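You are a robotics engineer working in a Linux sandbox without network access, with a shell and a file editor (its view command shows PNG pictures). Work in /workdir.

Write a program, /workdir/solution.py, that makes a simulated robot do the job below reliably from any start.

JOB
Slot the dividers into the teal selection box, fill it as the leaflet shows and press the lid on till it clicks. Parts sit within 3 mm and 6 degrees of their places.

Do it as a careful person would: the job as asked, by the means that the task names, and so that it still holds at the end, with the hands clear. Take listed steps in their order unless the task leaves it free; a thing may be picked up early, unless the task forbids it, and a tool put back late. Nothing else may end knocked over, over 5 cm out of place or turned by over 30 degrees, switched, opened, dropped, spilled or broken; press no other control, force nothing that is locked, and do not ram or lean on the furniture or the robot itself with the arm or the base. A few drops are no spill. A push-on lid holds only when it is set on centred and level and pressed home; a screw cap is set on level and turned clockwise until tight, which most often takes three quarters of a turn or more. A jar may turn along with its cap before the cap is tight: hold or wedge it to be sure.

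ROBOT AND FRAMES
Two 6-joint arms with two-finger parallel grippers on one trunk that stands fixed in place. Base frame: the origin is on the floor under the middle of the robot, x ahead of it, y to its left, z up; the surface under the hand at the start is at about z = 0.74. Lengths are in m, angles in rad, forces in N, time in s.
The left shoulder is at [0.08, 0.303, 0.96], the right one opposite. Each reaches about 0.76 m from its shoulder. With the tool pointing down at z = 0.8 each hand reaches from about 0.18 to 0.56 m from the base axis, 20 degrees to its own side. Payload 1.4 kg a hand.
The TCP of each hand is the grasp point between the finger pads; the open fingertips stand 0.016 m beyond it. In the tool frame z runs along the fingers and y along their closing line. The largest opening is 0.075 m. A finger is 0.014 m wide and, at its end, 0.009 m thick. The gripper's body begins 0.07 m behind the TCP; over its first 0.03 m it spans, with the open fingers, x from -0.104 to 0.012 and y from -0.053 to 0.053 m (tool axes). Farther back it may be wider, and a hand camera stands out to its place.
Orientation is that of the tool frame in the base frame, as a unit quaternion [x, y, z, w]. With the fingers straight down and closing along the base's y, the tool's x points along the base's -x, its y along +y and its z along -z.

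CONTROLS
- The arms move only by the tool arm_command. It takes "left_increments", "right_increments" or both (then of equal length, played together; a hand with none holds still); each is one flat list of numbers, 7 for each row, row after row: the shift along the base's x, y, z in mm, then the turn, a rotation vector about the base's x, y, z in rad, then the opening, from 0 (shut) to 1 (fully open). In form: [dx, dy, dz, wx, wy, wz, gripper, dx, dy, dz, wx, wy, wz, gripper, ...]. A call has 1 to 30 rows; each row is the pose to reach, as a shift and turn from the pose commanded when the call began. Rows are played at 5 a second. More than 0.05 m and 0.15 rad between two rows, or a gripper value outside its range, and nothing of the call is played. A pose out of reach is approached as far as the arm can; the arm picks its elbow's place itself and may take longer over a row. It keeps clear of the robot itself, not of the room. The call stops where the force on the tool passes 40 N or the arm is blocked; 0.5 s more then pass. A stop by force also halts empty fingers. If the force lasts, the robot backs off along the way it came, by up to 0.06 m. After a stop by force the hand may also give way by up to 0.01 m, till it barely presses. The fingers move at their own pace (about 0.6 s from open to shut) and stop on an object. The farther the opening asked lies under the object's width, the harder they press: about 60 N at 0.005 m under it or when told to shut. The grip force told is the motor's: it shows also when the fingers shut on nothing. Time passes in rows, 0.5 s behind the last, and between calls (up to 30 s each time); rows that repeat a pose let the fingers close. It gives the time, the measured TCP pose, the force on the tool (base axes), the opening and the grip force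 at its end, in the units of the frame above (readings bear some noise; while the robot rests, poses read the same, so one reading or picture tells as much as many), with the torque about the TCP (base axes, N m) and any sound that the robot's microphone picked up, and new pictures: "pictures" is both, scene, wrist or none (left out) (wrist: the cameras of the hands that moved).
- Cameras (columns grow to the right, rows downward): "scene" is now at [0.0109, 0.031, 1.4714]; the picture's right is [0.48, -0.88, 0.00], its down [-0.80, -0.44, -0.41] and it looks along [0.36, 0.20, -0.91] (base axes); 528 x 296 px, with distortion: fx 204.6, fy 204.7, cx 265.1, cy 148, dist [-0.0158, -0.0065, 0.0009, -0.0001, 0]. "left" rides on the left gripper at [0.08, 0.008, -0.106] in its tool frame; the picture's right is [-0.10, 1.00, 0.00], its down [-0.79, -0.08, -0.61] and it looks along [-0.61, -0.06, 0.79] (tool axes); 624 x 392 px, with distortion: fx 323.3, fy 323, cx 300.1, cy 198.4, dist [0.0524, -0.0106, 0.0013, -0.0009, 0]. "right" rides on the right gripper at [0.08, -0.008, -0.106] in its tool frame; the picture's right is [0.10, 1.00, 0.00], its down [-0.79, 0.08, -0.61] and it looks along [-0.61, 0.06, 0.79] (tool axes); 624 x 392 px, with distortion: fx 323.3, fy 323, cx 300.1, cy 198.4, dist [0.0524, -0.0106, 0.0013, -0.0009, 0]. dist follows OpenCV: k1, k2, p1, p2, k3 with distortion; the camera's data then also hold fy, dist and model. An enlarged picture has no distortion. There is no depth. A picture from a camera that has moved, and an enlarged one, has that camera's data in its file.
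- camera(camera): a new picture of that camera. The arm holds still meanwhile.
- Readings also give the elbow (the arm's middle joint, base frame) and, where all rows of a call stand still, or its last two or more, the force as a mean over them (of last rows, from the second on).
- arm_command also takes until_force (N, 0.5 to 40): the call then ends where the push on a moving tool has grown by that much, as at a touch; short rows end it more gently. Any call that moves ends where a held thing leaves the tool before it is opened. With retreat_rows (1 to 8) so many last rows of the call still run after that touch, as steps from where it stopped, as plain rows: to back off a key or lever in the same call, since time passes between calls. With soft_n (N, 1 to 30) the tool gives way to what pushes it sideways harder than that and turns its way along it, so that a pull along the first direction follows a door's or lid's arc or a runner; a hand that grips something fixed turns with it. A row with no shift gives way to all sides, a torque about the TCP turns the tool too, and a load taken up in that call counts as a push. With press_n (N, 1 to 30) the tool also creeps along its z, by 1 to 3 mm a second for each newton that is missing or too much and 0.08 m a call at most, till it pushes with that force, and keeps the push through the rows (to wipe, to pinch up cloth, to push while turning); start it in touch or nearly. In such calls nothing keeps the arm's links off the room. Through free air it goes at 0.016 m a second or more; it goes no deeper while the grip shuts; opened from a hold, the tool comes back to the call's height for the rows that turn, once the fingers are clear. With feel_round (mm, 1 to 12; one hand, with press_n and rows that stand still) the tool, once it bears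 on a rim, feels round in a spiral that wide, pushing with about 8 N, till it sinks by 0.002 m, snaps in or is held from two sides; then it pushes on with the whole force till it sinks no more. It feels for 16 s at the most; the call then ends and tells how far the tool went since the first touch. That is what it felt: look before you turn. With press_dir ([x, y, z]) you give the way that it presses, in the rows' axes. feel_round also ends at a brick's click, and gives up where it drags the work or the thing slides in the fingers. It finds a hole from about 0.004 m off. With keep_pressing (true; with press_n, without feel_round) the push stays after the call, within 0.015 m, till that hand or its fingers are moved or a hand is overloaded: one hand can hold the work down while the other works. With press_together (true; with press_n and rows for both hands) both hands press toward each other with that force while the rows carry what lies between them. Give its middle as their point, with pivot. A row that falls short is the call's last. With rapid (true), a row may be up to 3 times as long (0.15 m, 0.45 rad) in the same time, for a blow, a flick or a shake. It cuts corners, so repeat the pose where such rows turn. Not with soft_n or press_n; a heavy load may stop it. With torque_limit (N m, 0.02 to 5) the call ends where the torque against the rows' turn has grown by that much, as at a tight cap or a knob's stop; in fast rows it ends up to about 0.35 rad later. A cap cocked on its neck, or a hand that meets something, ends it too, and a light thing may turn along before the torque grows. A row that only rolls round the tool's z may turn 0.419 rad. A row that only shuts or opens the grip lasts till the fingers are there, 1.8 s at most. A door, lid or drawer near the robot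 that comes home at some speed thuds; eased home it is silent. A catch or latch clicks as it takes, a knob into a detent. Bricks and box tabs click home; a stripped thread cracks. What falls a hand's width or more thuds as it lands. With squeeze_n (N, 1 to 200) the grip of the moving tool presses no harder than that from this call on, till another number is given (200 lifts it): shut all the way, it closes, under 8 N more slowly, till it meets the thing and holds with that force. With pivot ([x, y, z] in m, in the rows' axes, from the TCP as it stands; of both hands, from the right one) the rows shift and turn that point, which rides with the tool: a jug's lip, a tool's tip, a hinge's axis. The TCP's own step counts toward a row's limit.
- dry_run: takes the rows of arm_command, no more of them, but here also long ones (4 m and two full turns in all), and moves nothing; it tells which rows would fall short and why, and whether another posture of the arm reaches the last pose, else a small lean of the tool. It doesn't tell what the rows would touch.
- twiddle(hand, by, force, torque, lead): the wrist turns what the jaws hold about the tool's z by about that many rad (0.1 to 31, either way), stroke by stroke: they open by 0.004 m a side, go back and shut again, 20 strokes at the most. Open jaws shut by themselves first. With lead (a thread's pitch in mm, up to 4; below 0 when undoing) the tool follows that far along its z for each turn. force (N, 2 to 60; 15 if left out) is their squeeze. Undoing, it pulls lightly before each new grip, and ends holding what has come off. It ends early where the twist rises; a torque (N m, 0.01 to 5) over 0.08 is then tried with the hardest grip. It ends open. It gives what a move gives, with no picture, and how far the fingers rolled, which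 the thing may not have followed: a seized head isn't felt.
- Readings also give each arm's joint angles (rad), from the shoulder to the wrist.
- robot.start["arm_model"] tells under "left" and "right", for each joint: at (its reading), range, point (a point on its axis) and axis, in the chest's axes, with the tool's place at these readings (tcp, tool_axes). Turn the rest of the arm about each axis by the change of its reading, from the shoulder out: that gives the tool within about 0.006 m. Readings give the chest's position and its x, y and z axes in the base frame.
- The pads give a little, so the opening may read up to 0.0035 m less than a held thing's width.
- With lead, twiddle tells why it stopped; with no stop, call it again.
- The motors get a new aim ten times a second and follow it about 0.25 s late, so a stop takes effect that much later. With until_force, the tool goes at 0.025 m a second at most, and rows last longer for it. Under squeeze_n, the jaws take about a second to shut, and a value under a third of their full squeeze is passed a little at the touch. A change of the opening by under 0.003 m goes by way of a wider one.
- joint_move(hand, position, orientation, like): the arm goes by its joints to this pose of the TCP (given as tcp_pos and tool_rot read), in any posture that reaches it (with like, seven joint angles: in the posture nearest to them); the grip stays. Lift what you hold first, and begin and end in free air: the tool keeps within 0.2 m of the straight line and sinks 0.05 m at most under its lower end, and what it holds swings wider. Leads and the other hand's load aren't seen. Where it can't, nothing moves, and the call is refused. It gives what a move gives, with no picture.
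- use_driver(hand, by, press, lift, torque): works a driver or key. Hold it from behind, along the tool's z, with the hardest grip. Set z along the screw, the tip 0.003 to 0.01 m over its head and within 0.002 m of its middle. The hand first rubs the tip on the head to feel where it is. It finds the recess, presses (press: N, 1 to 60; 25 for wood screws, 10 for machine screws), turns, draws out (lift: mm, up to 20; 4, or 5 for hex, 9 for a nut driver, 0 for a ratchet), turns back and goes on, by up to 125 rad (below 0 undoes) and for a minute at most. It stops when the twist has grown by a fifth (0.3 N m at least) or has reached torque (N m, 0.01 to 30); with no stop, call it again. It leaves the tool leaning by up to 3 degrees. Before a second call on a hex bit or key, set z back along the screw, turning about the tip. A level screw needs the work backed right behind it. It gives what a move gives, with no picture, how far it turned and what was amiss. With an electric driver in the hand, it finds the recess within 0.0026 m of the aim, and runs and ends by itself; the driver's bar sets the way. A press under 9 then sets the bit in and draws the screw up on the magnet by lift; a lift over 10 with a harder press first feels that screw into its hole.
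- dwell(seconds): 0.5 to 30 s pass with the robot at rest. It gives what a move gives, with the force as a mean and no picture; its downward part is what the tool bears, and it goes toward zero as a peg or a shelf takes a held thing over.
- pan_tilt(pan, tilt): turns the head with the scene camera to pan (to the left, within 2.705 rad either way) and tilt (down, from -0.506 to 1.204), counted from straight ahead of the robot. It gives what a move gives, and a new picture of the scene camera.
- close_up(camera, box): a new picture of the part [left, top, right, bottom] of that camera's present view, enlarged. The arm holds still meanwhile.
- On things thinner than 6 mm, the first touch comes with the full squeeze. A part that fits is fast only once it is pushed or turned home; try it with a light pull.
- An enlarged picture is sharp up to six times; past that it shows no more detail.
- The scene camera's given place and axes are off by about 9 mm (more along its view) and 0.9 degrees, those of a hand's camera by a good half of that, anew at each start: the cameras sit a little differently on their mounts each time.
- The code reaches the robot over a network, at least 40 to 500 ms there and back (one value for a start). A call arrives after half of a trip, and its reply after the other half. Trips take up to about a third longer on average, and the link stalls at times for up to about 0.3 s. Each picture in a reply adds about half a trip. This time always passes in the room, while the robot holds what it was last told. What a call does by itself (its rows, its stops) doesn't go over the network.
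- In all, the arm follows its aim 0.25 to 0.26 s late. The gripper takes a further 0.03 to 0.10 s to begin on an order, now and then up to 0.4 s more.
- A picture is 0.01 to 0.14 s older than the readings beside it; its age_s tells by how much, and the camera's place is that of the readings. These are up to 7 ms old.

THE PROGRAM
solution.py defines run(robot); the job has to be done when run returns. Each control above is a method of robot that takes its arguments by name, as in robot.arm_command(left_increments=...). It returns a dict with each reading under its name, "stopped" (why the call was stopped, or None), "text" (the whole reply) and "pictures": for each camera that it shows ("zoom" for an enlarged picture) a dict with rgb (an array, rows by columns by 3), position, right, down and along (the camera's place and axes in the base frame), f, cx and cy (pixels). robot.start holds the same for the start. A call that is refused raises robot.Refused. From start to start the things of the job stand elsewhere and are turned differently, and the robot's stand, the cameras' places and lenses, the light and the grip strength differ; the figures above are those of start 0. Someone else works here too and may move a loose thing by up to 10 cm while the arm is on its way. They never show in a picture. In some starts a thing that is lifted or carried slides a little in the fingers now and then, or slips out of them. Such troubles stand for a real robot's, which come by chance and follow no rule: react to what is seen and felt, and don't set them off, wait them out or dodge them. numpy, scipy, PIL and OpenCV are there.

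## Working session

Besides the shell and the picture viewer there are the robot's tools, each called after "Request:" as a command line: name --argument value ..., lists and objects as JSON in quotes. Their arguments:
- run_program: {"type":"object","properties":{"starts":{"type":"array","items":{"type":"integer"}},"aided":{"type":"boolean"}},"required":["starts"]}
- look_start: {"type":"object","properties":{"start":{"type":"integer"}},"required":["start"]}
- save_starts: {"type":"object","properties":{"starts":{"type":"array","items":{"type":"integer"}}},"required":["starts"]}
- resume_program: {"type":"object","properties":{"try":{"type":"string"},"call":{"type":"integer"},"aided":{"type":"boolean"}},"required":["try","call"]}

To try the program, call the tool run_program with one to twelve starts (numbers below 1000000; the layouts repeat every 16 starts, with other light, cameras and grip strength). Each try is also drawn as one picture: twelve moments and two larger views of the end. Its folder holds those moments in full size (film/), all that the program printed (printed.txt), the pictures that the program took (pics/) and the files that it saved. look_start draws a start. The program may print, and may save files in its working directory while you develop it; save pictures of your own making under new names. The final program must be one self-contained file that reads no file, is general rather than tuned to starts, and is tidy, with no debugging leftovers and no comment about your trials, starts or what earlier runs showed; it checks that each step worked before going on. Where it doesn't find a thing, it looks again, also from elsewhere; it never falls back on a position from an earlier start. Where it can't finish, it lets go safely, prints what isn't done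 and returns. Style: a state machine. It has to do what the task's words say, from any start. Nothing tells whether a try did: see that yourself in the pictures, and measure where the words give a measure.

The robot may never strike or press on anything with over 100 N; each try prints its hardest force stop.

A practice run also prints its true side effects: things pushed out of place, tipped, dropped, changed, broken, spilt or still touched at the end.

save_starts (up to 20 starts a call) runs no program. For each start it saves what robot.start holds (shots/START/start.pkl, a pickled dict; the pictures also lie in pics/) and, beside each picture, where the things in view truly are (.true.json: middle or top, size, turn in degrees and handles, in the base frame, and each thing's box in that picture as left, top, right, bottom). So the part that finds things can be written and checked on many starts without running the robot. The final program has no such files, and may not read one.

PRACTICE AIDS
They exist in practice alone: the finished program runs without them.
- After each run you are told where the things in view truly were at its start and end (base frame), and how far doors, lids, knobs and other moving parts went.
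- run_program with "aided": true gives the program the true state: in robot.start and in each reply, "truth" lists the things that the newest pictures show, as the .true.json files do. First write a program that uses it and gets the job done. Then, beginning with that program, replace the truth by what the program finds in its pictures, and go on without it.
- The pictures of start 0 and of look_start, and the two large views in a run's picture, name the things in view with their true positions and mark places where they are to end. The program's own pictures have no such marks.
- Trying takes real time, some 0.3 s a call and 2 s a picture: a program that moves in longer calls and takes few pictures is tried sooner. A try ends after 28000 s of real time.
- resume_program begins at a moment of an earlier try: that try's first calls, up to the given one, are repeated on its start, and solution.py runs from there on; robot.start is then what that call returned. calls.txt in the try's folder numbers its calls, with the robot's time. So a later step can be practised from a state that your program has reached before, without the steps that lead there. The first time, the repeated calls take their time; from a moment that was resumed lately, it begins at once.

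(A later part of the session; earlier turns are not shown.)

```bash
cd /workdir && sed -n 560,1090p solution.py
```

```text
        found = []
        for top in sorted(map(tuple, tops), key=lambda top: -score[top]):
            if all(np.linalg.norm(self.points[top] - other) > apart for other in found):
                found.append(self.points[top])
        return found[:most]


def ramp(values, start, full):
    return np.clip((values - start) / (full - start), 0, 1)


ROUGH = spread([3 * MM] * 2, 2 * MM, [0.01] * 2, 0.06)


def confirm(view, model, pose, least, *ranges):
    """Search for a model round a pose in the world and fit it. Returns its pose, or None."""
    guess = search(view, inverse(view.pose) @ pose, model, *ranges)
    fit = best_fit(view, model, guess, ROUGH, reaches=(4, 2.5, 2))
    if fit.share < least or fit.count < 15:
        return None
    found = view.pose @ fit.T
    return level(found[:3, 3], yaw_of(found))


def is_iced(view, pose):
    """Whether the border of a brownie's top is of one hue."""
    tints = view.tints_at(apply(pose, square(15 * MM, steps_to(14 * MM, 2 * MM))))
    if len(tints) < 30:
        return False
    low, middle, high = np.percentile(tints[:, :2], [10, 50, 90], axis=0)
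    return np.all(high - low < 0.17 + 0.2 * np.abs(middle))


def find_brownies(plan, known):
    pink = ramp(plan.red, 0.1, 0.25) * ramp(plan.yellow - 0.15 * plan.red, 0.08, -0.02)
    orange = ramp(plan.red, 0.04, 0.13) * ramp(plan.yellow, -0.03, 0.04)
    dark_dot = ramp(plan.mean(plan.light, 17 * MM, 11 * MM) - plan.mean(plan.light, 7 * MM), -0.05, 0.15)
    green = plan.yellow - 1.5 * plan.red
    specks = ramp(plan.mean(green, 2.2 * MM) - plan.mean(green, 7 * MM, 4.5 * MM), 0.06, 0.25)
    pale = ramp(np.abs(plan.red), 0.2, 0.1)
    fours = []
    for yaw in np.arange(0, np.pi / 2, 0.13):
        shifts = [np.round(apply(level(0, yaw), [*dot, 0])[:2] / plan.STEP).astype(int) for dot in PISTACHIO.dots]
        fours.append(np.mean(np.sort([np.roll(specks, shift, (0, 1)) for shift in shifts], 0)[:3], 0))
    scores = {RASPBERRY: plan.mean(pink, 21 * MM),
              TOFFEE: plan.mean(orange, 20 * MM, 11 * MM) * dark_dot * (1 - 0.5 * plan.mean(orange, 7 * MM)),
              PISTACHIO: cv2.blur(np.max(fours, 0), (2, 2)) * plan.mean(pale, 18 * MM)}
    leads = [(part.kind, part.pose[:3, 3]) for part in known if part.kind in BROWNIES and plan.covers(part)]
    leads += [(kind, point) for kind, score in scores.items() for point in plan.peaks(score, 0.4, 20 * MM, 12)]
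    near, found = steps_to(9 * MM, 1.5 * MM), []
    for kind, point in leads:
        if any(part.distance(level(point)) < 30 * MM for part in found):
            continue
        view, start = plan.best_view(point), level([*point[:2], TRAYED_TOP])
        pose = confirm(view, kind.model(), start, 0.7, (0, near), (1, near), (5, np.arange(0, np.pi / 2, 0.13)))
        if pose is None:
            continue
        as_known = any(part.kind is kind and part.distance(pose) < 8 * MM for part in known)
        if as_known or is_iced(view, pose) or confirm(view, kind.model(), pose, 0.85) is not None:
            found.append(Part(kind, pose))
    return found


def is_wood(red, yellow):
    return (red > 0.13) & (yellow > 0.17)


def racked_kind(view, pose):
    """The kind of a divider, by the two dark gaps in its top; None if it isn't cream amid wood."""
    rack = [[x, y, RACK_TOP - RACKED_TOP] for x in steps_to(36 * MM, 6 * MM) for y in steps_to(18 * MM, 6 * MM)]
    beside = view.tints_at(apply(pose, rack))
    top = apply(pose, steps_to(40 * MM, 0.5 * MM)[:, None] * X)
    tints = view.tints_at(top)
    if len(tints) < len(top) or abs(np.median(tints[:, 0])) > 0.12 or np.mean(is_wood(*beside.T[:2])) < 0.25:
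        return None
    dips = np.median(tints[:, 2]) - gaussian_filter1d(tints[:, 2], 1.5)
    gap = int(round(2 * SLOT / (0.5 * MM)))
    return NOTCH_UP if np.minimum(dips[:-gap], dips[gap:]).max() > 0.12 else NOTCH_DOWN


def rack_slots(plan):
    """Poses from which to search for dividers, all across each patch of wood of the rack's size."""
    wood = np.uint8(is_wood(plan.red, plan.yellow))
    wood = cv2.morphologyEx(wood, cv2.MORPH_OPEN, np.ones((2, 2)))
    wood = cv2.morphologyEx(wood, cv2.MORPH_CLOSE, cv2.getStructuringElement(cv2.MORPH_ELLIPSE, (15, 15)))
    for outline in cv2.findContours(wood, cv2.RETR_EXTERNAL, cv2.CHAIN_APPROX_NONE)[0]:
        (column, row), sides, angle = cv2.minAreaRect(outline)
        if 55 * MM < min(sides) * plan.STEP and max(sides) * plan.STEP < 165 * MM:
            middle = plan.points[int(row), int(column)]
            eye = plan.best_view(middle).pose[:3, 3]
            middle = eye + (middle - eye) * (eye[2] - RACK_TOP) / (eye[2] - middle[2])
            for yaw in (-np.radians(angle), np.pi / 2 - np.radians(angle)):
                for across in steps_to(66 * MM, 22 * MM):
                    yield level([*middle[:2], RACKED_TOP], yaw) @ frame(Y * across)


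def find_dividers(plan, known):
    """The dividers that stand in the wooden rack. The tray's rim beside toffee looks much the same, and is passed over."""
    found = []
    for start in [*(part.pose for part in known if part.kind in DIVIDERS), *rack_slots(plan)]:
        at_tray = any(part.kind in BROWNIES and part.distance(start) < 80 * MM for part in known)
        if at_tray or found and abs(found[0].pose[:3, 0] @ start[:3, 0]) < 0.7:
            continue
        view = plan.best_view(start[:3, 3])
        pose = confirm(view, NOTCH_UP.model(racked=True), start, 0.6, (0, steps_to(12 * MM, 2 * MM)),
                       (1, steps_to(12 * MM, MM)), (5, steps_to(0.12, 0.02)))
        if pose is not None and all(abs((inverse(other.pose) @ pose)[1, 3]) > 20 * MM for other in found):
            kind = racked_kind(view, pose)
            if kind is not None:
                found.append(Part(kind, pose))
    return found


def square_lid(view, pose):
    """Turn the lid's pose till the faint lines of its rim run true along its sides; None if they nowhere clearly do."""
    along, across = steps_to(72 * MM, 2 * MM)[:, None, None], LID_HALF + np.arange(-7, 5.1, 0.5)[:, None] * MM
    bands = np.array([normal * across + np.cross(Z, normal) * along - Z * 25 * MM for normal in SIDES])
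    light = cv2.GaussianBlur(view.rgb.mean(2), (0, 0), 0.7)
    poses, scores = [pose @ level(0, yaw) for yaw in steps_to(np.pi / 4, 0.009)], []
    for T in poses:
        uv = view.pixels(apply(T, bands))
        strips = map_coordinates(light, [uv[..., 1], uv[..., 0]], order=1)
        slopes = (strips[..., 2:] - strips[..., :-2]) * view.shows(uv).all(2, keepdims=True)
        scores.append(np.mean(slopes / (np.abs(slopes) + 1.5), 1).var(1).sum())
    return poses[np.argmax(scores)] if max(scores) > 3.5 * np.median(scores) else None


def askew_knob(view, point):
    """The pose of a knob that lies tilted or raised on the line of sight to a point, or None."""
    ray, near = view.pose[:3, 3] - point, steps_to(9 * MM, 1.5 * MM)
    doubt, fits = spread([10 * MM] * 3, [0.12] * 2, 0.001), []
    for height, tilts in product(np.arange(-8, 52, 4) * MM, (steps_to(0, 1), steps_to(0.3, 0.15))):
        start = inverse(view.pose) @ level(point + ray * height / ray[2])
        guess = search(view, start, LID.model(), (0, near), (1, near), (3, tilts), (4, tilts))
        fits.append(best_fit(view, LID.model(), frame(guess[:3, 3], start[:3, :3]), doubt, [guess], (4, 3, 2, 2)))
    fit = max(fits, key=lambda fit: fit.count - fit.surprise)
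    return view.pose @ fit.T if fit.share > 0.8 and fit.count > 20 else None


def find_lid(plan, known):
    teal = ramp(plan.red, -0.12, -0.25)
    score = plan.mean(teal, 14 * MM) - 2 * plan.mean(teal, 50 * MM, 35 * MM)
    near = steps_to(12 * MM, 1.5 * MM)
    for peak in plan.peaks(score, 0.35, 30 * MM, 4):
        view = plan.best_view(peak)
        # The teal patch is centred on the knob's waist, which lies under the plane.
        ray = view.pose[:3, 3] - peak
        point, close = peak - 11 * MM * (ray / ray[2] - Z), np.linalg.norm(ray) < 0.45
        knob = confirm(view, LID.model(), level(point), 0.9 if close else 0.5, (0, near), (1, near))
        if knob is None and close:
            knob = askew_knob(view, point)
        if knob is None:
            continue
        before = [part.pose for part in known if part.kind is LID and part.distance(knob) < 40 * MM]
        for pose in [square_lid(view, knob), *(knob @ level(0, yaw_of(T)) for T in before)]:
            if pose is not None:
                return [Part(LID, pose)]
    return []


def spot_box(plan):
    """The rough pose of the large teal patch, or None."""
    teal = ramp(plan.red, -0.1, -0.22)
    for point in plan.peaks(plan.mean(teal, 90 * MM), 0.4, 0.1, 1):
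        patch = np.uint8((teal > 0.5) & (np.linalg.norm(plan.points - point, axis=2) < 0.135))
        outline = max(cv2.findContours(patch, cv2.RETR_EXTERNAL, cv2.CHAIN_APPROX_NONE)[0], key=len)
        return level(point, wrap(-np.radians(cv2.minAreaRect(outline)[2]), np.pi / 2))
    return None


# ---------------------------------------------------------------- finding a brownie that has fallen

FACES = np.r_[SIDES, [Z, -Z]]
HALVES, CORE = np.array([BROWNIE, BROWNIE, BROWNIE_HEIGHT]) / 2, -Z * BROWNIE_HEIGHT / 2
ANY_WAY_UP = [turn(Z * heading) @ turn(Y * tilt) @ turn(Z * (spin - heading))
              for tilt in np.linspace(0, np.pi, 11)
              for heading in np.linspace(0, 2 * np.pi, max(1, round(20 * np.sin(tilt))), endpoint=False)
              for spin in np.arange(5) * np.pi / 10]


def tumbled_edges(eye, kind):
    """A brownie from any side: its outline and corners, its layers and its dots."""
    facing = [unit(eye - CORE - normal * HALVES) @ normal for normal in FACES]
    edges, steps = [], np.linspace(-0.8, 0.8, 11)[:, None]
    for (a, seen_a), (b, seen_b) in combinations(zip(FACES, facing), 2):
        along = np.cross(a, b)
        if along.any() and max(seen_a, seen_b) > 0 and not 0 < min(seen_a, seen_b) < 0.2:
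            axis = CORE + (a + b) * (HALVES - 1.1 * MM)
            outward = unit(np.cross(axis - eye, along))
            outward *= np.sign(outward @ (a + b))
            bulge = unit(a + b) if min(seen_a, seen_b) > 0 else outward
            edges.append(Edge(axis + bulge * 1.1 * MM + steps * along * HALVES, along, outward, least=1.5))
    for normal, seen in zip(SIDES, facing):
        along = np.cross(Z, normal)
        edges += [Edge((normal + steps * along) * HALVES - Z * depth, along, -Z)
                  for depth in kind.layers if seen > 0.3 and 2 * MM < depth < 25 * MM]
    return edges + dot_edges(kind) * int(facing[4] > 0.3)


class Tumbled(Kind):
    """The kind of a brownie that may lie any way up."""

    hover, play, halves = 40 * MM, spread([3 * MM] * 3, [0.04] * 3), HALVES

    def __init__(self, upright):
        self.__dict__.update(upright.__dict__, upright=upright, edges=tumbled_edges, wide=51 * MM)
        grid = np.stack(np.meshgrid(*[steps_to(half, 1.25 * MM) for half in HALVES]), -1).reshape(-1, 3)
        faces = [grid[grid @ normal > HALVES @ np.abs(normal) - MM / 2] + CORE for normal in FACES]
        self.skin, self.normals = np.concatenate(faces), np.repeat(FACES, [len(face) for face in faces], 0)
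        dotted = np.linalg.norm(self.skin[:, None, :2] - self.dots, axis=2).min(1) < self.dot_radius
        self.food_at = np.where(dotted & (self.normals[:, 2] > 0), 0, np.searchsorted(self.layers, -self.skin[:, 2]) + 1)

    def hand_on(self, pitch, depth=0.0):
        """The tool's pose, in the brownie's frame, with the fingertips `depth` beyond its core."""
        return frame(CORE) @ hand_down(0, 0, pitch) @ frame([2 * MM, 0, depth - FINGER_TIP])

    def painted(self, view, T):
        """The pixels of the visible skin at the pose T in the camera's frame, their foods and their areas."""
        points = apply(T, self.skin)
        areas = -np.sum(self.normals @ T[:3, :3].T * unit(points), 1) / np.sum(points ** 2, 1)
        return view.project(points[areas > 0]), self.food_at[areas > 0], areas[areas > 0]

    def colours(self, red, yellow, light):
        """How well some tints suit each of this brownie's foods."""
        brown = ramp(red, 0.07, 0.13) * ramp(yellow, -0.03, 0.04) * ramp(yellow - red, 0.1, 0.02)
        foods = {"cake": ramp(yellow, 0.15, 0.23) * ramp(red, 0.33, 0.26) * ramp(red, 0.02, 0.06),
                 "chocolate": brown * ramp(light, 4.75, 4.45),
                 "caramel": np.maximum(brown * ramp(light, 4.45, 4.75), ramp(red, 0.26, 0.33) * ramp(yellow, 0.2, 0.3)),
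                 "pink": ramp(red, 0.1, 0.22) * ramp(yellow - 0.15 * red, 0.04, -0.06),
                 "white": ramp(np.hypot(red, yellow - 0.03), 0.11, 0.06) * ramp(light - np.median(light), -0.5, 0.4) * 0.7,
                 "nut": ramp(yellow - 3 * red, 0.12, 0.3) * ramp(yellow, 0.1, 0.25) * 3}
        return np.stack([foods[food] for food in self.foods], -1).astype(np.float32)


class Edgewise(Tumbled):
    """The same in a frame that is rolled by a quarter turn, so that the fingers close on its top and bottom."""

    def __init__(self, upright, sense):
        super().__init__(upright)
        self.roll = frame(CORE, turn(X * sense * np.pi / 2)) @ frame(-CORE)
        self.turns, self.halves, self.corners = [np.eye(4)], HALVES[[0, 2, 1]], apply(self.roll, self.corners)
        self.wide -= BROWNIE - BROWNIE_HEIGHT
        self.grip = Grip(self.grip.squeeze, *np.multiply(self.grip[1:], BROWNIE_HEIGHT / BROWNIE))

    def model(self):
        return lambda eye: [edge.moved(self.roll) for edge in tumbled_edges(apply(inverse(self.roll), eye), self)]


TUMBLED = {kind: Tumbled(kind) for kind in BROWNIES}
EDGEWISE = {kind: [Edgewise(kind, sense) for sense in (1, -1)] for kind in BROWNIES}


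def food_votes(view, kind, known):
    """Each pixel's vote for or against each food of a kind; the pixels of known parts speak for none."""
    votes = kind.colours(*np.moveaxis(view.tints, 2, 0)) - 0.35
    taken = np.zeros_like(view.hidden)
    for part in known:
        cv2.fillConvexPoly(taken, view.outline(apply(inverse(view.pose) @ part.pose, part.kind.corners)), 1)
    votes[taken > 0] = np.minimum(votes[taken > 0], 0)
    return votes * (view.hidden == 0)[..., None]


def tumbled_guesses(view, votes, kind, point, depths):
    """The poses in the camera's frame, near the line of sight to a point, that get the most votes."""
    middle, cell, half, reach = apply(inverse(view.pose), point), 2.5 * MM, 18, 10
    origin, step = view.project(middle), cell * view.focal[0] / middle[2]
    small = cv2.warpAffine(cv2.GaussianBlur(votes, (0, 0), step / 2), np.c_[np.eye(2) * step, origin - step * (half + reach)],
                           (2 * (half + reach) + 1,) * 2, flags=cv2.INTER_LINEAR | cv2.WARP_INVERSE_MAP)
    bins = [np.arange(-half - 0.5, half + 1)] * 2 + [np.arange(len(kind.foods) + 1)]

    def matched(T):
        uv, foods, areas = kind.painted(view, T)
        template = np.histogramdd(np.c_[(uv - origin)[:, ::-1] / step, foods], bins, weights=areas)[0]
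        _, score, _, at = cv2.minMaxLoc(cv2.matchTemplate(small, np.float32(template), cv2.TM_CCORR))
        return score, frame(R=turn(np.cross(unit(middle), unit(middle + np.r_[np.array(at) - reach, 0] * cell)))) @ T

    guesses = [max((matched(frame(middle + unit(middle) * depth, R) @ frame(-CORE)) for depth in depths), key=itemgetter(0))
               for R in ANY_WAY_UP]
    return [T for _, T in sorted(guesses, key=itemgetter(0), reverse=True)[:24]]


def find_tumbled(views, kind, point, known, depths=(0.0,)):
    """The brownie near a point that some views agree on best, and the merit of that fit; or (None, 0)."""
    votes = {view: food_votes(view, kind, known) for view in views}
    best = (None, 0.0)
    for first in views:
        for guess in tumbled_guesses(first, votes[first], kind, point, depths):
            pose, doubt, merits = first.pose @ guess, spread([8 * MM] * 3, [0.15] * 3), []
            for view in sorted(views, key=lambda view: view is not first):
                reach = view.focal[0] * MM / np.linalg.norm(view.pose[:3, 3] - point)
                fit = Fit(view, kind.model(), inverse(view.pose) @ pose, doubt, None, (5 * reach, 3 * reach, 2.5, 2))
                uv, foods, areas = kind.painted(view, fit.T)
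                colour = map_coordinates(votes[view], [uv[:, 1], uv[:, 0], foods], order=0) @ areas / areas.sum()
                pose, doubt = view.pose @ fit.T, kind.play
                merits.append(max(colour, 0) * fit.share * np.sqrt(fit.count) * (fit.surprise < 6))
            if np.mean(merits) > best[1]:
                best = (Part(kind, pose), np.mean(merits))
    return best


def spot_tumbled(plan, kind, known, racked):
    """Brownies of a kind that lie any way up, the likeliest first. The rack's wood looks like cake, and is left out."""
    suits = np.minimum(kind.colours(plan.red, plan.yellow, plan.light).max(2), 1)
    for pose, half in [(part.pose, BROWNIE / 2 + 6 * MM) for part in known] + [(T, (0.09, 0.04)) for T in racked]:
        suits[np.all(np.abs(apply(inverse(pose), plan.points)[..., :2]) < half, 2)] = 0
    score = plan.mean(suits, 20 * MM) - 0.7 * plan.mean(suits, 55 * MM, 40 * MM)
    found = [find_tumbled([plan.best_view(point)], kind, point, known) for point in plan.peaks(score, 0.2, 30 * MM, 8)]
    return [part for part, merit in sorted(found, key=itemgetter(1), reverse=True) if merit > 1.5]


# ---------------------------------------------------------------- the arms

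JOINTS = [0, 1, 3, 4, 5, 6]
FRICTION = np.array([8.5, 26, 23, 24, 20, 15]) * 1e-3
BACKLASH = np.array([3, 1, 0, 2, 3, 1.6]) * 1e-3
WANDER = 2.5e-3
PLATE_EDGE, PLATE_TOP = 0.171, 0.856


class Halted(Exception):
    """The robot stopped a move before its end."""


class FellShort(Halted):
    """A pose was out of the arm's reach."""


def hand_parts(opening):
    """Points that outline the fingers, the gripper's body, the wrist and the camera, in the tool's frame."""
    def block(xs, ys, zs):
        return np.array([[x, y, z] for x in xs for y in ys for z in zs]) * MM

    half = opening / 2 / MM
    fingers = [np.concatenate([block((7, -8 - 0.9 * (16 - z)), (side * half, side * (half + 3 + 0.38 * (16 - z))), [z])
                               for z in range(16, -71, -8)]) for side in (-1, 1)]
    body = min(half + 35, 53)
    return fingers + [block((12, -104), (-body, body), (-75, -105)),
                      block((-6, -82), (-36, 36), (-105, -230)),
                      block((66, 108), (-26, 26), (-94, -138)),
                      np.r_[block([88], (-16, 16), [-120]), block([0], (-16, 16), [-200])]]


BULK = np.clip(np.concatenate(hand_parts(60 * MM)), [-1, -58 * MM, -1], [1, 58 * MM, 1])


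@cache
def hand_skin(opening):
    """Points all over the hand."""
    parts = hand_parts(opening)
    return np.concatenate([*parts, *(np.linspace(a, b, 7) for part in parts for a, b in combinations(part[:12], 2))])


def clearance(T):
    """How far a hand at a pose keeps from the plate that carries the arms."""
    points = apply(T, BULK)
    return np.min(points[points[:, 2] < PLATE_TOP, 0], initial=1.0) - PLATE_EDGE


class Chain:
    """An arm's kinematics as the motors read them."""

    def __init__(self, start, side):
        model, chest = start["arm_model"][side], np.array(start["chest position"])
        self.home = np.array(model["at"])[JOINTS]
        self.points = np.array(model["point"])[JOINTS] + chest
        self.axes = unit(np.array(model["axis"], float)[JOINTS])
        self.limits = np.array(model["range"])[JOINTS]
        self.tool = frame(model["tcp"] + chest, Rotation.from_matrix(np.array(model["tool_axes"]).T).as_matrix())

    def forward(self, q):
        """The tool's pose and its Jacobian."""
        R, p, axes, points = np.eye(3), np.zeros(3), [], []
        for axis, point, angle in zip(self.axes, self.points, q - self.home):
            axes.append(R @ axis)
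            points.append(R @ point + p)
            R = R @ turn(axis * angle)
            p = points[-1] - R @ point
        T = frame(p, R) @ self.tool
        return T, np.vstack([np.cross(axes, T[:3, 3] - points).T, np.transpose(axes)])

    def seed(self, T):
        heading = np.arctan2(*(T[1::-1, 3] - self.points[0, 1::-1]))
        return np.array([heading, 1.0, 1.2, 0.9, np.pi / 2, wrap(heading - np.arctan2(-T[0, 1], T[1, 1]))])

    def solve(self, T, q=None):
        q = self.seed(T) if q is None else q.copy()
        for _ in range(25):
            F, J = self.forward(q)
            miss = np.r_[T[:3, 3] - F[:3, 3], turn_vector(T[:3, :3] @ F[:3, :3].T)]
            if np.abs(miss).max() < 1e-5:
                break
            step = np.linalg.solve(J.T @ J + 1e-5 * np.eye(6), J.T @ miss)
            q += step * min(1, 0.4 / np.abs(step).max())
        return np.r_[q[:5], wrap(q[5])]


class Arm:
    """One arm. A Kalman filter, fed by the hand's camera, tells where the tool truly is for a
    reading. Moves lead each joint by its friction and droop, which are learnt on the way."""

    def __init__(self, robot, side):
        self.robot, self.side = robot, side
        self.chain = Chain(robot.start, side)
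        self.leads = np.array([-FRICTION, FRICTION])
        self.snaps = 0
        self.read(robot.start)
        self.aim = None
        self.opening = FULL_OPENING
        self.sense = np.zeros(6)
        tool = frame(robot.start[side + "_tcp_pos"], Rotation.from_quat(robot.start[side + "_tool_rot"]).as_matrix())
        self.mount = inverse(tool) @ View(robot.start["pictures"][side]).pose
        # Errors: joint zeros, their passing part, backlash, droop, the arm's foot and the tool.
        self.errors = np.r_[np.zeros(12), -BACKLASH, np.zeros(18)]
        self.doubt = spread([0.03] * 6, [WANDER] * 6, [0.0015] * 6, [0.03] * 6,
                            [0.015] * 3, [0.025] * 3, [0.002] * 3, [0.01] * 3)
        self.last_look = self.q

    def read(self, reply):
        self.q = np.array(reply[self.side + "_joint angles"])[JOINTS]
        self.width = reply[self.side + "_grip_width"]
        self.pinch = reply[self.side + "_finger_force"]
        self.torque = np.array(reply[self.side + "_ft_torque"])
        self.snaps += "snap" in reply.get("text", "")

    # -- where the tool truly is

    def model(self, q, sense):
        """The tool's true pose at a reading, and its derivative by the errors."""
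        lever = self.chain.forward(q)[1][2]
        terms = np.hstack([np.eye(6), np.eye(6), np.diag(sense), np.diag(lever)])
        T, J = self.chain.forward(q + terms @ self.errors[:24])
        foot = self.chain.points[0]
        T = frame(foot) @ from_twist(self.errors[24:30]) @ frame(-foot) @ T @ from_twist(self.errors[30:])
        by_foot = np.eye(6)
        by_foot[:3, 3:] = -skew(T[:3, 3] - foot)
        return T, np.hstack([J @ terms, by_foot, np.kron(np.eye(2), T[:3, :3])])

    @property
    def pose(self):
        return self.model(self.q, self.sense)[0]

    def joints_for(self, T, sense=np.zeros(6), q=None, rounds=3):
        q = self.chain.solve(T) if q is None else q
        for _ in range(rounds):
            q = self.chain.solve(T @ inverse(self.model(q, sense)[0]) @ self.chain.forward(q)[0], q)
        return q

    def strain(self, T):
        """A cost for a pose, which grows as the elbow stretches and is infinite out of reach."""
        q = self.joints_for(T, rounds=1)
        slack = np.min([q - self.chain.limits[:, 0], self.chain.limits[:, 1] - q])
        miss = np.abs(to_twist(inverse(T) @ self.model(q, np.zeros(6))[0])).max()
        if miss > 0.015 or slack < 0.06 or q[2] < 0.7 or clearance(self.chain.forward(q)[0]) < 0:
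            return np.inf
        return 1.2 * max(0.0, 1.15 - q[2]) + 3 * max(0.0, 0.9 - q[2])

    def reaches(self, T):
        return self.strain(T) < np.inf

    # -- seeing

    def look(self):
        view = View(self.robot.camera(camera=self.side)["pictures"][self.side])
        view.reading = (self.q, self.sense.copy())
        view.pose = self.pose @ self.mount
        self.hide_hand(view, self.width)
        return view

    def hide_hand(self, view, width):
        view.hidden[:] = 0
        eye = inverse(self.mount)
        edges = finger_edges(width)
        for finger in (edges[:3], edges[3:]):
            points = np.concatenate([edge.points for edge in finger])
            inner = np.c_[np.full(2, FINGER_FRONT * MM), np.full(2, points[-1, 1]), [FINGER_TIP, -0.05]]
            base = [FINGER_FRONT * MM, points[-1, 1] + np.sign(points[-1, 1]) * 34 * MM, -0.07]
            for part in (points[points[:, 2] > -0.008], np.r_[points[points[:, 2] < 0.0], [base]]):
                view.hide(apply(eye, np.r_[part, inner]), 4)
        view.hidden[int(0.8 * view.size[1]):] = 1

    def hide_in(self, view):
        """Mark this hand in another camera's view."""
        for points in hand_parts(self.width):
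            view.hide(apply(inverse(view.pose) @ self.pose, points), 2)

    def find_mount(self, views):
        """Place the camera on the hand by the open fingers' outline in the mean of some pictures."""
        mean = View({**views[0].picture, "rgb": np.mean([view.rgb for view in views], 0)})
        mean.hidden[int(0.79 * mean.size[1]):] = 1
        edges = finger_edges(FULL_OPENING)
        points = np.concatenate([e.points for e in edges])
        side = np.concatenate([e.outward[:, 1] for e in edges])
        slope = cv2.Sobel(cv2.GaussianBlur(mean.rgb.mean(2), (0, 0), 2), cv2.CV_32F, 1, 0)
        shifts = np.stack(np.meshgrid(*[steps_to(24 * MM, 1.5 * MM)] * 3), -1).reshape(-1, 3)
        eye = inverse(self.mount)
        uv = mean.project(apply(eye, points + shifts[:, None]))
        votes = np.clip(map_coordinates(slope, [uv[..., 1], uv[..., 0]], order=0, mode="nearest") * side, -20, 60)
        guesses = [eye @ frame(shift) for shift in shifts[np.argsort(-votes.sum(1))[:5]]]
        fit = best_fit(mean, lambda _: edges, eye, spread([6 * MM] * 3, [0.008] * 3), guesses, (6, 4, 2.5, 2))
        if fit.share > 0.7:
            self.mount = inverse(fit.T)
        return fit.share > 0.7

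    def measure(self, view, pose, model, free, least, guesses=(None,), reaches=REACHES):
        """Fit a thing that is expected at `pose`, give or take the covariance `free`.
        A good fit also corrects the arm's errors. Returns the thing's pose, or None."""
        q, sense = view.reading
        fade = np.ones(36)
        fade[6:12] = np.exp(-np.linalg.norm(q - self.last_look) / 0.3)
        self.errors, self.last_look = self.errors * fade, q
        self.doubt = self.doubt * np.outer(fade, fade) + np.diag(1 - fade ** 2) * WANDER ** 2
        tool, H = self.model(q, sense)
        carry = np.eye(6)
        carry[:3, 3:] = -skew(pose[:3, 3] - tool[:3, 3])
        H = np.kron(np.eye(2), pose[:3, :3].T) @ carry @ H
        doubt = H @ self.doubt @ H.T + free + spread([0.15 * MM] * 3, [0.0015] * 3)
        fit = best_fit(view, model, inverse(tool @ self.mount) @ pose, doubt, guesses, reaches)
        if fit.share < least or fit.surprise > 8:
            return None
        gain = self.doubt @ H.T @ np.linalg.inv(doubt)
        self.errors = self.errors - gain @ fit.shift
        self.doubt = self.doubt - gain @ (doubt - fit.doubt) @ gain.T
        view.pose = self.model(q, sense)[0] @ self.mount
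        return pose @ from_twist(free @ np.linalg.solve(doubt, fit.shift))

    # -- moving

    def resync(self):
        """Command the pose that is read, so that the commanded pose is known again."""
        self.aim = self.chain.forward(self.q)[0]
        with suppress(self.robot.Refused):
```

```bash
cd /workdir && sed -n 1090,1620p solution.py
```

```text
        with suppress(self.robot.Refused):
            self.read(self.robot.joint_move(hand=self.side, position=self.aim[:3, 3].tolist(),
                                            orientation=Rotation.from_matrix(self.aim[:3, :3]).as_quat().tolist(),
                                            like=np.insert(self.q, 2, 0).tolist()))

    def play(self, aims, opening=None, **options):
        """Play joint aims, one a row."""
        if opening is not None:
            self.opening = opening
        if self.aim is None:
            self.resync()
        rows, last = [], self.aim
        for q in aims:
            T = self.chain.forward(q)[0]
            T[0, 3] -= min(clearance(T), 0.0)
            shift, spin = T[:3, 3] - last[:3, 3], turn_vector(T[:3, :3] @ last[:3, :3].T)
            parts = int(max(np.linalg.norm(shift) / 0.048, np.linalg.norm(spin) / 0.145)) + 1
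            for part in np.arange(1, parts + 1) / parts:
                rows.append(frame(last[:3, 3] + shift * part, turn(spin * part) @ last[:3, :3]))
            last = T
        for first in range(0, len(rows), 30):
            batch = rows[first:first + 30]
            numbers = [np.r_[(T[:3, 3] - self.aim[:3, 3]) / MM, turn_vector(T[:3, :3] @ self.aim[:3, :3].T),
                             np.clip(self.opening / FULL_OPENING, 0, 1)] for T in batch]
            reply = self.robot.arm_command(**{self.side + "_increments": np.ravel(numbers).tolist()},
                                           pictures="none", **options)
            self.read(reply)
            self.aim = batch[-1]
            if reply["stopped"] or "approached as far" in reply["text"]:
                self.aim = None
                raise Halted(reply["stopped"]) if reply["stopped"] else FellShort()

    def lead(self, sense):
        """By how much the aims must lead the readings for the joints to slide in a sense."""
        return self.leads.mean(0) + sense * np.ptp(self.leads, axis=0) / 2

    def follow(self, path, rate, hold=1, **options):
        """Make the joints follow a path of readings; learn at a rate from where they end."""
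        path = np.array(path)
        steps = gaussian_filter1d(np.diff(np.r_[[self.q], path], axis=0), 0.8, axis=0, mode="nearest")
        senses = np.clip(steps * len(path) / 0.002, -1, 1)
        for sense in senses:
            self.sense = np.where(np.abs(sense) > 0.9, np.sign(sense), self.sense)
        aims = list(path + self.lead(senses))
        self.play(aims + aims[-1:] * hold, **options)
        nominal = np.array([-FRICTION, FRICTION])
        self.leads += rate * (path[-1] - self.q) * (senses[-1] * [[-1], [1]] > 0.9)
        self.leads = nominal + np.clip(self.leads - nominal, -0.9 * FRICTION, 0.9 * FRICTION)

    def go(self, T, pace=0.03, **options):
        """Move to a true pose, to within a few millimetres. The joints turn evenly, and so does the height change."""
        goal = self.joints_for(T)
        ends = [self.chain.forward(q)[0] for q in (self.q, goal)]
        count = int(max(np.linalg.norm(ends[1][:3, 3] - ends[0][:3, 3]), np.abs(goal - self.q).max() / 3) / pace) + 2
        path = []
        for part in np.arange(1, count + 1) / count:
            part = (part + np.sin(np.pi * part / 2) ** 2) / 2
            q = self.q + (goal - self.q) * part
            between = self.chain.forward(q)[0]
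            between[2, 3] = ends[0][2, 3] + (ends[1][2, 3] - ends[0][2, 3]) * part
            path.append(self.chain.solve(between, q))
        self.follow(path, 0.3, **options)

    def line(self, T, pace=0.003, rate=0.6, **options):
        """Move the tool slowly along a straight line to a true pose."""
        start = self.pose
        gap = to_twist(inverse(start) @ T)
        count = int(max(np.linalg.norm(gap[:3]), 0.1 * np.linalg.norm(gap[3:])) / pace) + 2
        change = self.joints_for(T, self.sense, self.q) - self.q
        sense = np.where(np.abs(change) > 0.004, np.sign(change), self.sense)
        path, q = [], self.q
        for part in np.arange(1, count + 1) / count:
            q = self.joints_for(start @ from_twist(gap * part), sense, q, rounds=2)
            path.append(q)
        self.follow(path, rate, **options)

    def rise(self, height, pace=0.008):
        """Move straight up, as far as the arm reaches."""
        if height > 0:
            with suppress(FellShort):
                self.line(raised(self.pose, height), pace, 0, hold=0)

    def trim(self, T, within=0.5 * MM, most=20 * MM):
        """Take up a small miss in x, y and heading with the wrist, whose joints slip in the finest steps."""
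        for attempt in range(6):
            pose, J = self.model(self.q, self.sense)
            miss = np.r_[(T - pose)[:2, 3], turn_vector(T[:3, :3] @ pose[:3, :3].T)[2]]
            if not within * (1 + attempt / 5) < np.linalg.norm(miss * [1, 1, 0.07]) < most:
                break
            step = np.r_[0, 0, 0, np.linalg.solve(J[np.ix_([0, 1, 5], [3, 4, 5])], miss)]
            sense = np.where(np.abs(step) > 0.0015, np.sign(step), self.sense)
            step = (step - self.errors[12:18] * (sense - self.sense)) * (np.abs(step) > 0.0015)
            self.follow([self.q + np.sign(step) * np.maximum(0.85 * np.abs(step), 0.002)], 0.7, hold=2)

    def grip(self, opening, rows=4, **options):
        """Work the fingers, or press, with the joints at ease."""
        self.play([self.q + self.lead(0)] * rows, opening, **options)

    def shut(self, grip):
        """Close the fingers, and wait till they rest on what is between them."""
        for attempt in range(7):
            before = self.width
            with suppress(Halted):
                self.grip(grip.stop, 3, squeeze_n=grip.squeeze + 0.1 * max(0, attempt - 1))
                if abs(self.width - before) < 0.4 * MM and self.width < grip.most:
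                    return

    def clasp(self, grip):
        """Take hold. A light hold is taken afresh, as a harder squeeze would come in a jerk that crushes cake."""
        self.shut(grip)
        for _ in range(3):
            if not grip.light < self.width < grip.most + 1.5 * MM:
                break
            self.grip(self.width + 12 * MM, 3)
            self.shut(grip)

    def holds(self, grip):
        return grip.least < self.width < grip.most + 3 * MM and (self.width > grip.stop + 1.5 * MM or self.pinch > 1.5)


# ---------------------------------------------------------------- planning a move

class Move:
    """How one arm is to take a part to a place. `hold` is the part's pose in the tool's frame;
    `pick` and `place` are the part's poses, turned so that the fingers close along their y."""

    def __init__(self, arm, part, pick, place, pitch, *depth):
        self.arm, self.part, self.kind = arm, part, part.kind
        self.pick, self.place, self.pitch = pick, place, pitch
        self.hold = inverse(part.kind.hand_on(pitch, *depth))
        self.warp, self.match = np.eye(4), 1.0
        self.goal, self.draw = None, 0.0
        self.give, self.nudged, self.off_by_head = 2.5 * MM, np.zeros(3), None

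    def hand_at(self, pose):
        return pose @ inverse(self.hold)

    def over_pick(self):
        """The part's pose with the hand at its aiming height, from where the fingers come down along its sides."""
        return frame(unit(Z - self.pick[2, 1] * self.pick[:3, 1]) * self.kind.hover) @ self.pick

    @property
    def held(self):
        return self.arm.pose @ self.hold

    @property
    def righting(self):
        return isinstance(self.kind, Tumbled)

    @property
    def looks(self):
        return self.kind.model(racked=True) if self.kind in DIVIDERS else self.kind.model()

    def held_looks(self, **options):
        return self.kind.model(width=self.arm.width + MM, **options) if self.kind in BROWNIES else self.kind.model()

    @property
    def askew(self):
        """Whether the part has turned in the fingers."""
        return abs(to_twist(self.hold @ self.kind.hand_on(self.pitch))[4]) > 0.1

    @property
    def gripped(self):
        return self.arm.holds(self.kind.grip)


def crowding(kind, pick, others):
    """How far the open fingers come within 6 mm of other brownies, or would catch one behind the part."""
    out = kind.wide / 2 + 4 * MM
    tips = apply(pick, [[x * MM, side * out, 0] for x in (-20, -7, 7) for side in (-1, 1)] + [[28 * MM, 0, 0]])
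    gaps = [np.abs(apply(inverse(other.pose), tips)[:, :2]).max(1).min() - BROWNIE / 2
            for other in others if other.kind in BROWNIES]
    return max(0.0, 6 * MM - min(gaps, default=1.0))


def sits_well(pose, place, within):
    twist = to_twist(inverse(place) @ pose)
    return np.linalg.norm(twist[:2]) < within and abs(twist[5]) < 0.07


def short_of(kind, hold, place, box):
    """How far above its place a part is let go, so that the fingertips stay out of narrow gaps."""
    if kind not in BROWNIES:
        return 0.0
    by_wall = np.abs(apply(inverse(box) @ place, [Y * BROWNIE / 2, -Y * BROWNIE / 2])[:, :2]).max() > 65 * MM
    tips = apply(inverse(box) @ place @ inverse(hold), [[x * MM, 0, FINGER_TIP] for x in (4, -8)])[:, 2].min()
    return max(MM, (3 * MM if by_wall else DIVIDER_TOP + 4 * MM) - tips)


def plan_move(arms, parts, loose, place, box):
    """The easiest way to bring one of some parts to a place, or None. The first arm is preferred."""
    kind, best = parts[0].kind, (np.inf, None)
    for pitch in np.arange(0, 0.75, 0.1):
        hand = kind.hand_on(pitch)
        for rank, arm in enumerate(arms):
            def strain(pose, leeway=np.eye(4)):
                low = arm.strain(leeway @ pose @ hand)
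                return low if low == np.inf else max(low, arm.strain(raised(pose @ hand, 0.055)))

            basis = pitch + 2 * max(0.0, pitch - 0.35) + 0.25 * rank
            if basis + 30 * min(short_of(kind, inverse(hand), place @ T, box) for T in kind.turns) >= best[0]:
                continue
            places = [(short_of(kind, inverse(hand), place @ T, box), place @ T) for T in kind.turns]
            places = [(30 * short + strain(raised(T, short), kind.leeway), short, T) for short, T in places]
            least = basis + min(cost for cost, _, _ in places)
            for part in parts:
                others = [other for other in loose if other is not part]
                for pick in (part.pose @ T for T in kind.turns):
                    cost = 100 * crowding(kind, pick, others) + 0.1 * part.distance(box)
                    if least + cost < best[0]:
                        cost += basis + strain(pick)
                        for place_cost, short, T in places:
                            total = cost + place_cost + 0.03 * abs(wrap(yaw_of(T) - yaw_of(pick)))
                            if total < best[0]:
                                best = (total, Move(arm, part, pick, T, pitch))
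    return best[1]


def plan_draw(arms, loose, box, most):
    """A move that draws the rack away from the robot, if a divider stands too near it to be taken."""
    racked = sorted((part for part in loose if part.kind in DIVIDERS), key=lambda part: part.pose[0, 3])
    if not racked:
        return None
    arm = min(arms, key=lambda arm: abs(arm.chain.points[0, 1] - racked[0].pose[1, 3]))
    grips = [racked[0].pose @ T @ racked[0].kind.hand_on(0) for T in racked[0].kind.turns]
    need = next((s for s in np.arange(0, 60, 2) * MM if any(arm.reaches(frame(X * s) @ T) for T in grips)), 0.0)
    for part in racked[1:] if need > 0 and most > MM else []:
        move = plan_move([arm], [part], loose, frame(X * min(need + 6 * MM, most)) @ part.pose, box)
        if move is not None:
            move.draw = move.place[0, 3] - move.pick[0, 3]
            return move
    return None


def blocks_of(box, parts):
    """What a hand must keep above, as poses of top faces with their sizes: the jig, the box's walls and some parts."""
    walls = [(box @ level(normal * (BOX_HALF - RIM_RADIUS), np.pi / 2 * normal[1]), (2 * RIM_RADIUS, 2 * BOX_HALF))
             for normal in SIDES]
    return [(raised(box, -25 * MM), (0.21, 0.21)), *walls, *((part.pose, part.kind.size[:2]) for part in parts)]


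def crampedness(hand, opening, blocks):
    """A cost for a hand's pose, which grows as it nears the blocks or the table and fast once it touches them."""
    points = apply(hand, hand_skin(opening))
    points = points[points[:, 2] < BOX_TOP + 10 * MM]
    floor = TABLE + 6 * MM + np.clip(0.5 * (np.linalg.norm(points - hand[:3, 3], axis=1) - 50 * MM), 0, 25 * MM)
    for pose, size in blocks:
        over = np.all(np.abs(apply(inverse(pose), points)[:, :2]) < np.divide(size, 2) + 2 * MM, 1)
        floor[over] = np.maximum(floor[over], pose[2, 3])
    gap = np.min(points[:, 2] - floor, initial=1.0)
    return 50 * max(0.0, 6 * MM - gap) + 500 * max(0.0, -gap)


def plan_righting(arms, fallen, spots, blocks, failures):
    """A move that sets a fallen brownie down on one of some spots, upright or handier for the next turn; or None.
    `failures` counts the grips of each kind that have failed on it."""
    pitches, best = steps_to(0.7, 0.1), (np.inf, None)
    stands = [level(spot + Z * BROWNIE_HEIGHT, yaw) for yaw in np.arange(16) * np.pi / 8 for spot in spots]
    parts = [fallen, *(Part(kind, fallen.pose @ inverse(kind.roll)) for kind in EDGEWISE[fallen.kind.upright])]
    picks = [(part, part.pose @ T) for part in parts for T in part.kind.turns if abs((part.pose @ T)[2, 1]) < 0.7]
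    for arm in arms:
        def effort(hand, opening=fallen.kind.wide):
            low = arm.strain(hand)
            return low if low == np.inf else max(low, arm.strain(raised(hand, 0.06))) + crampedness(hand, opening, blocks)

        ends = np.array([[effort(T @ fallen.kind.hand_on(pitch)) for T in stands] for pitch in pitches])
        # Left tilted, it must be gripped next with the hand leaning far towards its top, either way round.
        sequels = [0, *(np.minimum(ends[near], np.roll(ends[far], len(stands) // 2)).clip(0, 9) + 3
                        for near, far in ((1, -2), (-2, 1)))]
        for (part, pick), pitch, shallow in product(picks, pitches, (0, 0.5, 1)):
            kind, slant = part.kind, np.arctan2(-pick[2, 0], pick[2, 2]) + pitch
            depth = shallow * (6 * MM - 1 / np.abs(turn(Y * slant)[2] / kind.halves).max())
            cost = effort(pick @ kind.hand_on(slant, depth), kind.wide)
            cost += 2 * failures[kind] + 4 * pick[2, 1] ** 2 + 0.3 * pitch ** 2 - 50 * depth
            for end, end_costs in zip(pitches, ends):
                tilt = wrap(slant - end)
                lean, quarters = abs(wrap(tilt, np.pi / 2)), round(tilt / (np.pi / 2))
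                totals = end_costs + (sequels[np.sign(quarters)] + 3 * (abs(quarters) > 1) if part is fallen else 3.3)
                total = totals.min() + cost + 0.3 * end ** 2 + 8 * lean ** 3 + lean
                if total < best[0] and lean < 0.5:
                    stand = stands[totals.argmin()]
                    place = stand @ frame(CORE, turn(Y * tilt)) @ frame(-CORE)
                    sunk = stand[2, 3] - BROWNIE_HEIGHT - apply(place, kind.corners)[:, 2].min()
                    best = (total, Move(arm, part, pick, raised(place, sunk + MM), slant, depth))
    return best[1]


def plan_looks(arms, point):
    """An arm, and two poses from which its camera sees a point from different sides."""
    def vantages(arm):
        leaning = ([hand_down(point, yaw, pitch) @ frame(-Z * 0.09) for pitch in (0, 0.25, 0.5)] for yaw in steps_to(1.2, 0.4))
        return [T for poses in leaning for T in islice(filter(arm.reaches, poses), 1)]

    arm, poses = max(((arm, vantages(arm)) for arm in arms), key=lambda choice: len(choice[1]))
    return arm, poses[:1] + poses[1:][-1:]


# ---------------------------------------------------------------- the job

WORK_AREA = np.array([0.13, -0.56]), np.array([0.68, 0.58])
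BOX_PLAY = spread([0.4 * MM] * 2, 0.1 * MM, [0.001] * 2, 0.003)
KNOB_IN_FINGERS = spread(4 * MM, 0.4 * MM, 3 * MM, 0.03, 0.03, 0.001)
DIVIDER_IN_FINGERS = spread(0.2 * MM, 0.3 * MM, 0.3 * MM, 0.01, 0.003, 0.01)
BROWNIE_IN_FINGERS = spread(3 * MM, 0.5 * MM, 3 * MM, 0.015, 0.08, 0.03)
# The head's say against the hand's on where a part sits: it judges best across its line of sight.
HEAD_WEIGHTS = np.array([0.3, 0.6, 0])
MOST_TRIES = 6
MOST_DRAW = 48 * MM


class Job:
    """The state machine. Each state is a method that returns the next state, or None at the end."""

    def __init__(self, robot):
        self.robot = robot
        self.arms = [Arm(robot, side) for side in ("left", "right")]
        self.busy = None
        self.anchor = self.box = self.scene = self.scene_fix = None
        self.loose, self.placed, self.audited, self.vacant = [], {}, set(), []
        self.fresh_start = self.find_box
        self.move = None
        self.holding = False
        self.drawn = 0.0
        self.tries = Counter()

    def run(self, state):
        while state is not None:
            try:
                state = state()
            except (Halted, self.robot.Refused):
                state = self.recover

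    # -- helpers

    @property
    def goal(self):
        return next((place for place in LEAFLET if place not in self.placed), None)

    @property
    def unaccounted(self):
        """The kinds of brownie of which some are neither placed nor known to lie about."""
        wanted = Counter(place.kind for place in LEAFLET if place not in self.placed and place.kind in BROWNIES)
        return list(wanted - Counter(part.kind for part in self.loose))

    def known(self, kinds=(*DIVIDERS, *BROWNIES, LID), but=None):
        """The loose and the placed parts of some kinds."""
        placed = [Part(place.kind, self.box @ place.pose) for place in self.placed if place is not but]
        return [part for part in self.loose + placed if part.kind in kinds]

    def again(self, what, most):
        """Count a try at something for the present place; whether there may be another."""
        self.tries[what] += 1
        return self.tries[what] <= most

    def park(self):
        """Take the arm that is at work away from the table."""
        arm = self.busy
        if arm is None:
            return
        arm.rise(0.87 - arm.pose[2, 3], 0.015)
        arm.go(hand_down([0.3, 0.45 if arm.side == "left" else -0.45, 1.1], 0, 0.5), 0.04)
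        self.busy = None

    def engage(self, arm):
        """Let one arm have the table to itself."""
        if self.busy is not arm:
            self.park()
        self.busy = arm

    def release(self, opening=None):
        move, arm = self.move, self.move.arm
        arm.grip(opening or move.kind.parted, 4)
        self.holding = False
        arm.rise(0.045)
        arm.aim = None

    def zoom(self, point, times):
        half = self.scene.size / times / 2
        middle = np.clip(self.scene.pixels(point), half, self.scene.size - half)
        box = np.round(np.r_[middle - half, middle + half]).astype(int).tolist()
        view = View(self.robot.close_up(camera="scene", box=box)["pictures"]["zoom"])
        view.pose = self.scene_fix @ view.pose
        return view

    def hide_contents(self, view, but=None):
        for place in self.placed:
            if place is not but and place.kind is not LID:
                view.hide(apply(inverse(view.pose) @ self.box @ place.pose, place.kind.corners), 2)

    def sight_box(self, arm, view, held=None, lidded=False):
        """Fit the box in a hand's view, which tells where that hand is. Returns whether it was seen."""
        bare = view.hidden.copy()
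        self.hide_contents(view)
        if held is not None and not lidded:
            view.hide(apply(inverse(arm.mount) @ held.hold, held.kind.corners), 4)
        model, least = (partial(box_edges, tone=DUSKY), 0.3) if lidded else (box_edges, 0.5)
        box = arm.measure(view, self.anchor, model, BOX_PLAY, least, reaches=FAR_REACHES[1:] if lidded else REACHES)
        if box is None:
            guesses = box_guesses(view, inverse(view.pose) @ self.anchor, 0.06)
            box = arm.measure(view, self.anchor, model, BOX_PLAY, least, guesses, FAR_REACHES)
        view.hidden = bare
        if box is not None:
            self.box = box
        return box is not None

    def head_on_box(self):
        """An enlarged view of the box from the head, placed by the box's edges."""
        view = self.zoom(self.box[:3, 3] + Z * 0.005, 4.5)
        for arm in self.arms:
            arm.hide_in(view)
        bare = view.hidden.copy()
        self.hide_contents(view)
        doubt = spread([0.7 * MM] * 3, [0.003] * 3)
        fit = best_fit(view, box_edges, inverse(view.pose) @ self.box, doubt, reaches=(4, 2.5, 2))
        if fit.share > 0.4:
            view.pose = self.box @ inverse(fit.T)
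        view.hidden = bare
        return view

    def head_on_table(self):
        self.park()
        shift = np.array([30, 70, 0]) * MM * (0, 1, -1)[(self.tries["search"] + 1) // 2 % 3]
        return [self.zoom(shift + [x, y, TABLE], 4) for x in (0.28, 0.5) for y in (-0.35, -0.11, 0.13, 0.39)]

    def sight_tumbled(self, kind, pose, but=None):
        """Look from two sides for a brownie that lies any way up near a pose. Returns it, or None."""
        point = apply(pose, CORE)
        arm, vantages = plan_looks(self.arms, point)
        self.engage(arm)
        views = []
        for T in vantages:
            arm.go(T, opening=FULL_OPENING)
            views.append(arm.look())
        part, merit = find_tumbled(views, kind, point, self.known(BROWNIES, but), (-0.02, 0, 0.02))
        return part if merit > 1 else None

    def take_stock(self, views, low, high, kinds):
        """Replace what is known of the loose parts in the part of the table that some views show."""
        plan = Plan(views, TRAYED_TOP, np.maximum(low, WORK_AREA[0]), np.minimum(high, WORK_AREA[1]))
        finders = {find_brownies: BROWNIES, find_dividers: DIVIDERS, find_lid: [LID]}
        wanted = {place.kind for place in LEAFLET if place not in self.placed}
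        for finder, its_kinds in finders.items():
            if wanted.intersection(kinds, its_kinds):
                found = [part for part in finder(plan, self.loose)
                         if part.kind in wanted and (part.kind is LID or part.distance(self.box) > BOX_HALF * 1.2)]
                self.loose = found + [part for part in self.loose if part.kind not in its_kinds or not (
                    plan.covers(part) or any(part.kind is LID or part.distance(new.pose) < 15 * MM for new in found))]

    # -- states: getting to know the table

    def find_box(self):
        for arm in self.arms:
            self.engage(arm)
        self.park()
        for pan, tilt in ((0, 1.1), (0.3, 1.0), (-0.3, 1.0)):
            self.scene = View(self.robot.pan_tilt(pan=pan, tilt=tilt)["pictures"]["scene"])
            self.scene_fix = np.eye(4)
            rough = spot_box(Plan([self.scene], BOX_TOP, *WORK_AREA))
            if rough is None:
                continue
            view = self.zoom(rough[:3, 3], 4)
            expected = inverse(view.pose) @ rough
            doubt = spread([20 * MM] * 3, [0.015] * 2, 0.05)
            fits = [best_fit(view, box_edges, expected, doubt, [guess]) for guess in box_guesses(view, expected, 0.06)]
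            fit = max(fits, key=lambda fit: fit.count * teal_share(view, fit.T) ** 4)
            if fit.share > 0.7 and teal_share(view, fit.T) > 0.9:
                seen = view.pose @ fit.T
                self.anchor = self.box = level([*seen[:2, 3], BOX_TOP], yaw_of(seen))
                self.scene_fix = self.box @ inverse(seen)
                self.scene.pose = self.scene_fix @ self.scene.pose
                self.fresh_start = self.calibrate
                return self.calibrate
        return self.give_up

    def calibrate(self):
        """Let each hand see the box from several sides, to learn the errors of its arm and its camera."""
        for arm in self.arms:
            self.engage(arm)
            inward = 1 if arm.side == "right" else -1
            views = []
            for yaw, pitch, back, aside, up in ((20, 0, 0, 0, 100), (-25, 12, 30, -30, 70), (0, 0, -20, 30, 55),
                                                (50, 20, 40, 0, 90), (90, 0, 0, 30, 55), (100, 15, 30, -30, 100)):
                for lean in range(0, 45, 5):
                    T = hand_down(self.box[:3, 3] + Z * up * MM, inward * np.radians(yaw), np.radians(pitch + lean))
                    T[:2, 3] += (unit(T[:2, 0]) * (back + 2 * lean) + T[:2, 1] * aside * inward) * MM
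                    if arm.reaches(T):
                        arm.go(T, opening=FULL_OPENING)
                        views.append(arm.look())
                        break
            if not (arm.find_mount(views) and self.learn_errors(arm, views) >= 3):
                return self.calibrate if self.again("calibrate", 1) else self.give_up
        self.fresh_start = self.survey
        return self.survey

    def learn_errors(self, arm, views):
        """Fit the box in a hand's views, in two rounds. Returns in how many of them it was seen."""
        seen = []
        for view in views * 2:
            if view not in seen:
                arm.hide_hand(view, FULL_OPENING)
                expected = inverse(arm.model(*view.reading)[0] @ arm.mount) @ self.anchor
                guesses = [expected, *box_guesses(view, expected, 0.06 if seen else 0.15)]
                if arm.measure(view, self.anchor, box_edges, BOX_PLAY / 10, 0.72, guesses, FAR_REACHES) is not None:
                    seen.append(view)
        return len(seen)

    def survey(self):
        """Find the loose parts with the head's camera."""
        views, self.loose = self.head_on_table(), []
        self.take_stock(views, *WORK_AREA, (*DIVIDERS, *BROWNIES, LID))
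        return self.seek_fallen if self.vacant and self.unaccounted else self.choose

    def seek_fallen(self):
        """Look between the tray and the box, and in the box, for a brownie that has fallen over."""
        if not (self.unaccounted and self.again("fallen", 2 * MOST_TRIES)):
            return self.choose
        known = self.known(BROWNIES)
        ends = np.array([self.box[:3, 3], *self.vacant, *(part.pose[:3, 3] for part in known)])[:, :2]
        plan = Plan(self.head_on_table(), TABLE + 28 * MM, ends.min(0) - 0.11, ends.max(0) + 0.11)
        racked = [move.pick for move in self.placed.values() if move.kind in DIVIDERS]
        for kind in self.unaccounted:
            for lead in spot_tumbled(plan, TUMBLED[kind], known, racked)[:3]:
                part = self.sight_tumbled(lead.kind, lead.pose)
                if part is not None:
                    self.loose.append(part)
                    return self.choose_righting
        return self.choose

    def sweep(self):
        """Look over the table with the hands' cameras for a part that the head doesn't see."""
        for y, yaw in ((0.38, 0.2), (0.14, 0.0), (0.2, -0.9), (-0.2, 0.9), (-0.14, 0.0), (-0.38, -0.2)):
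```

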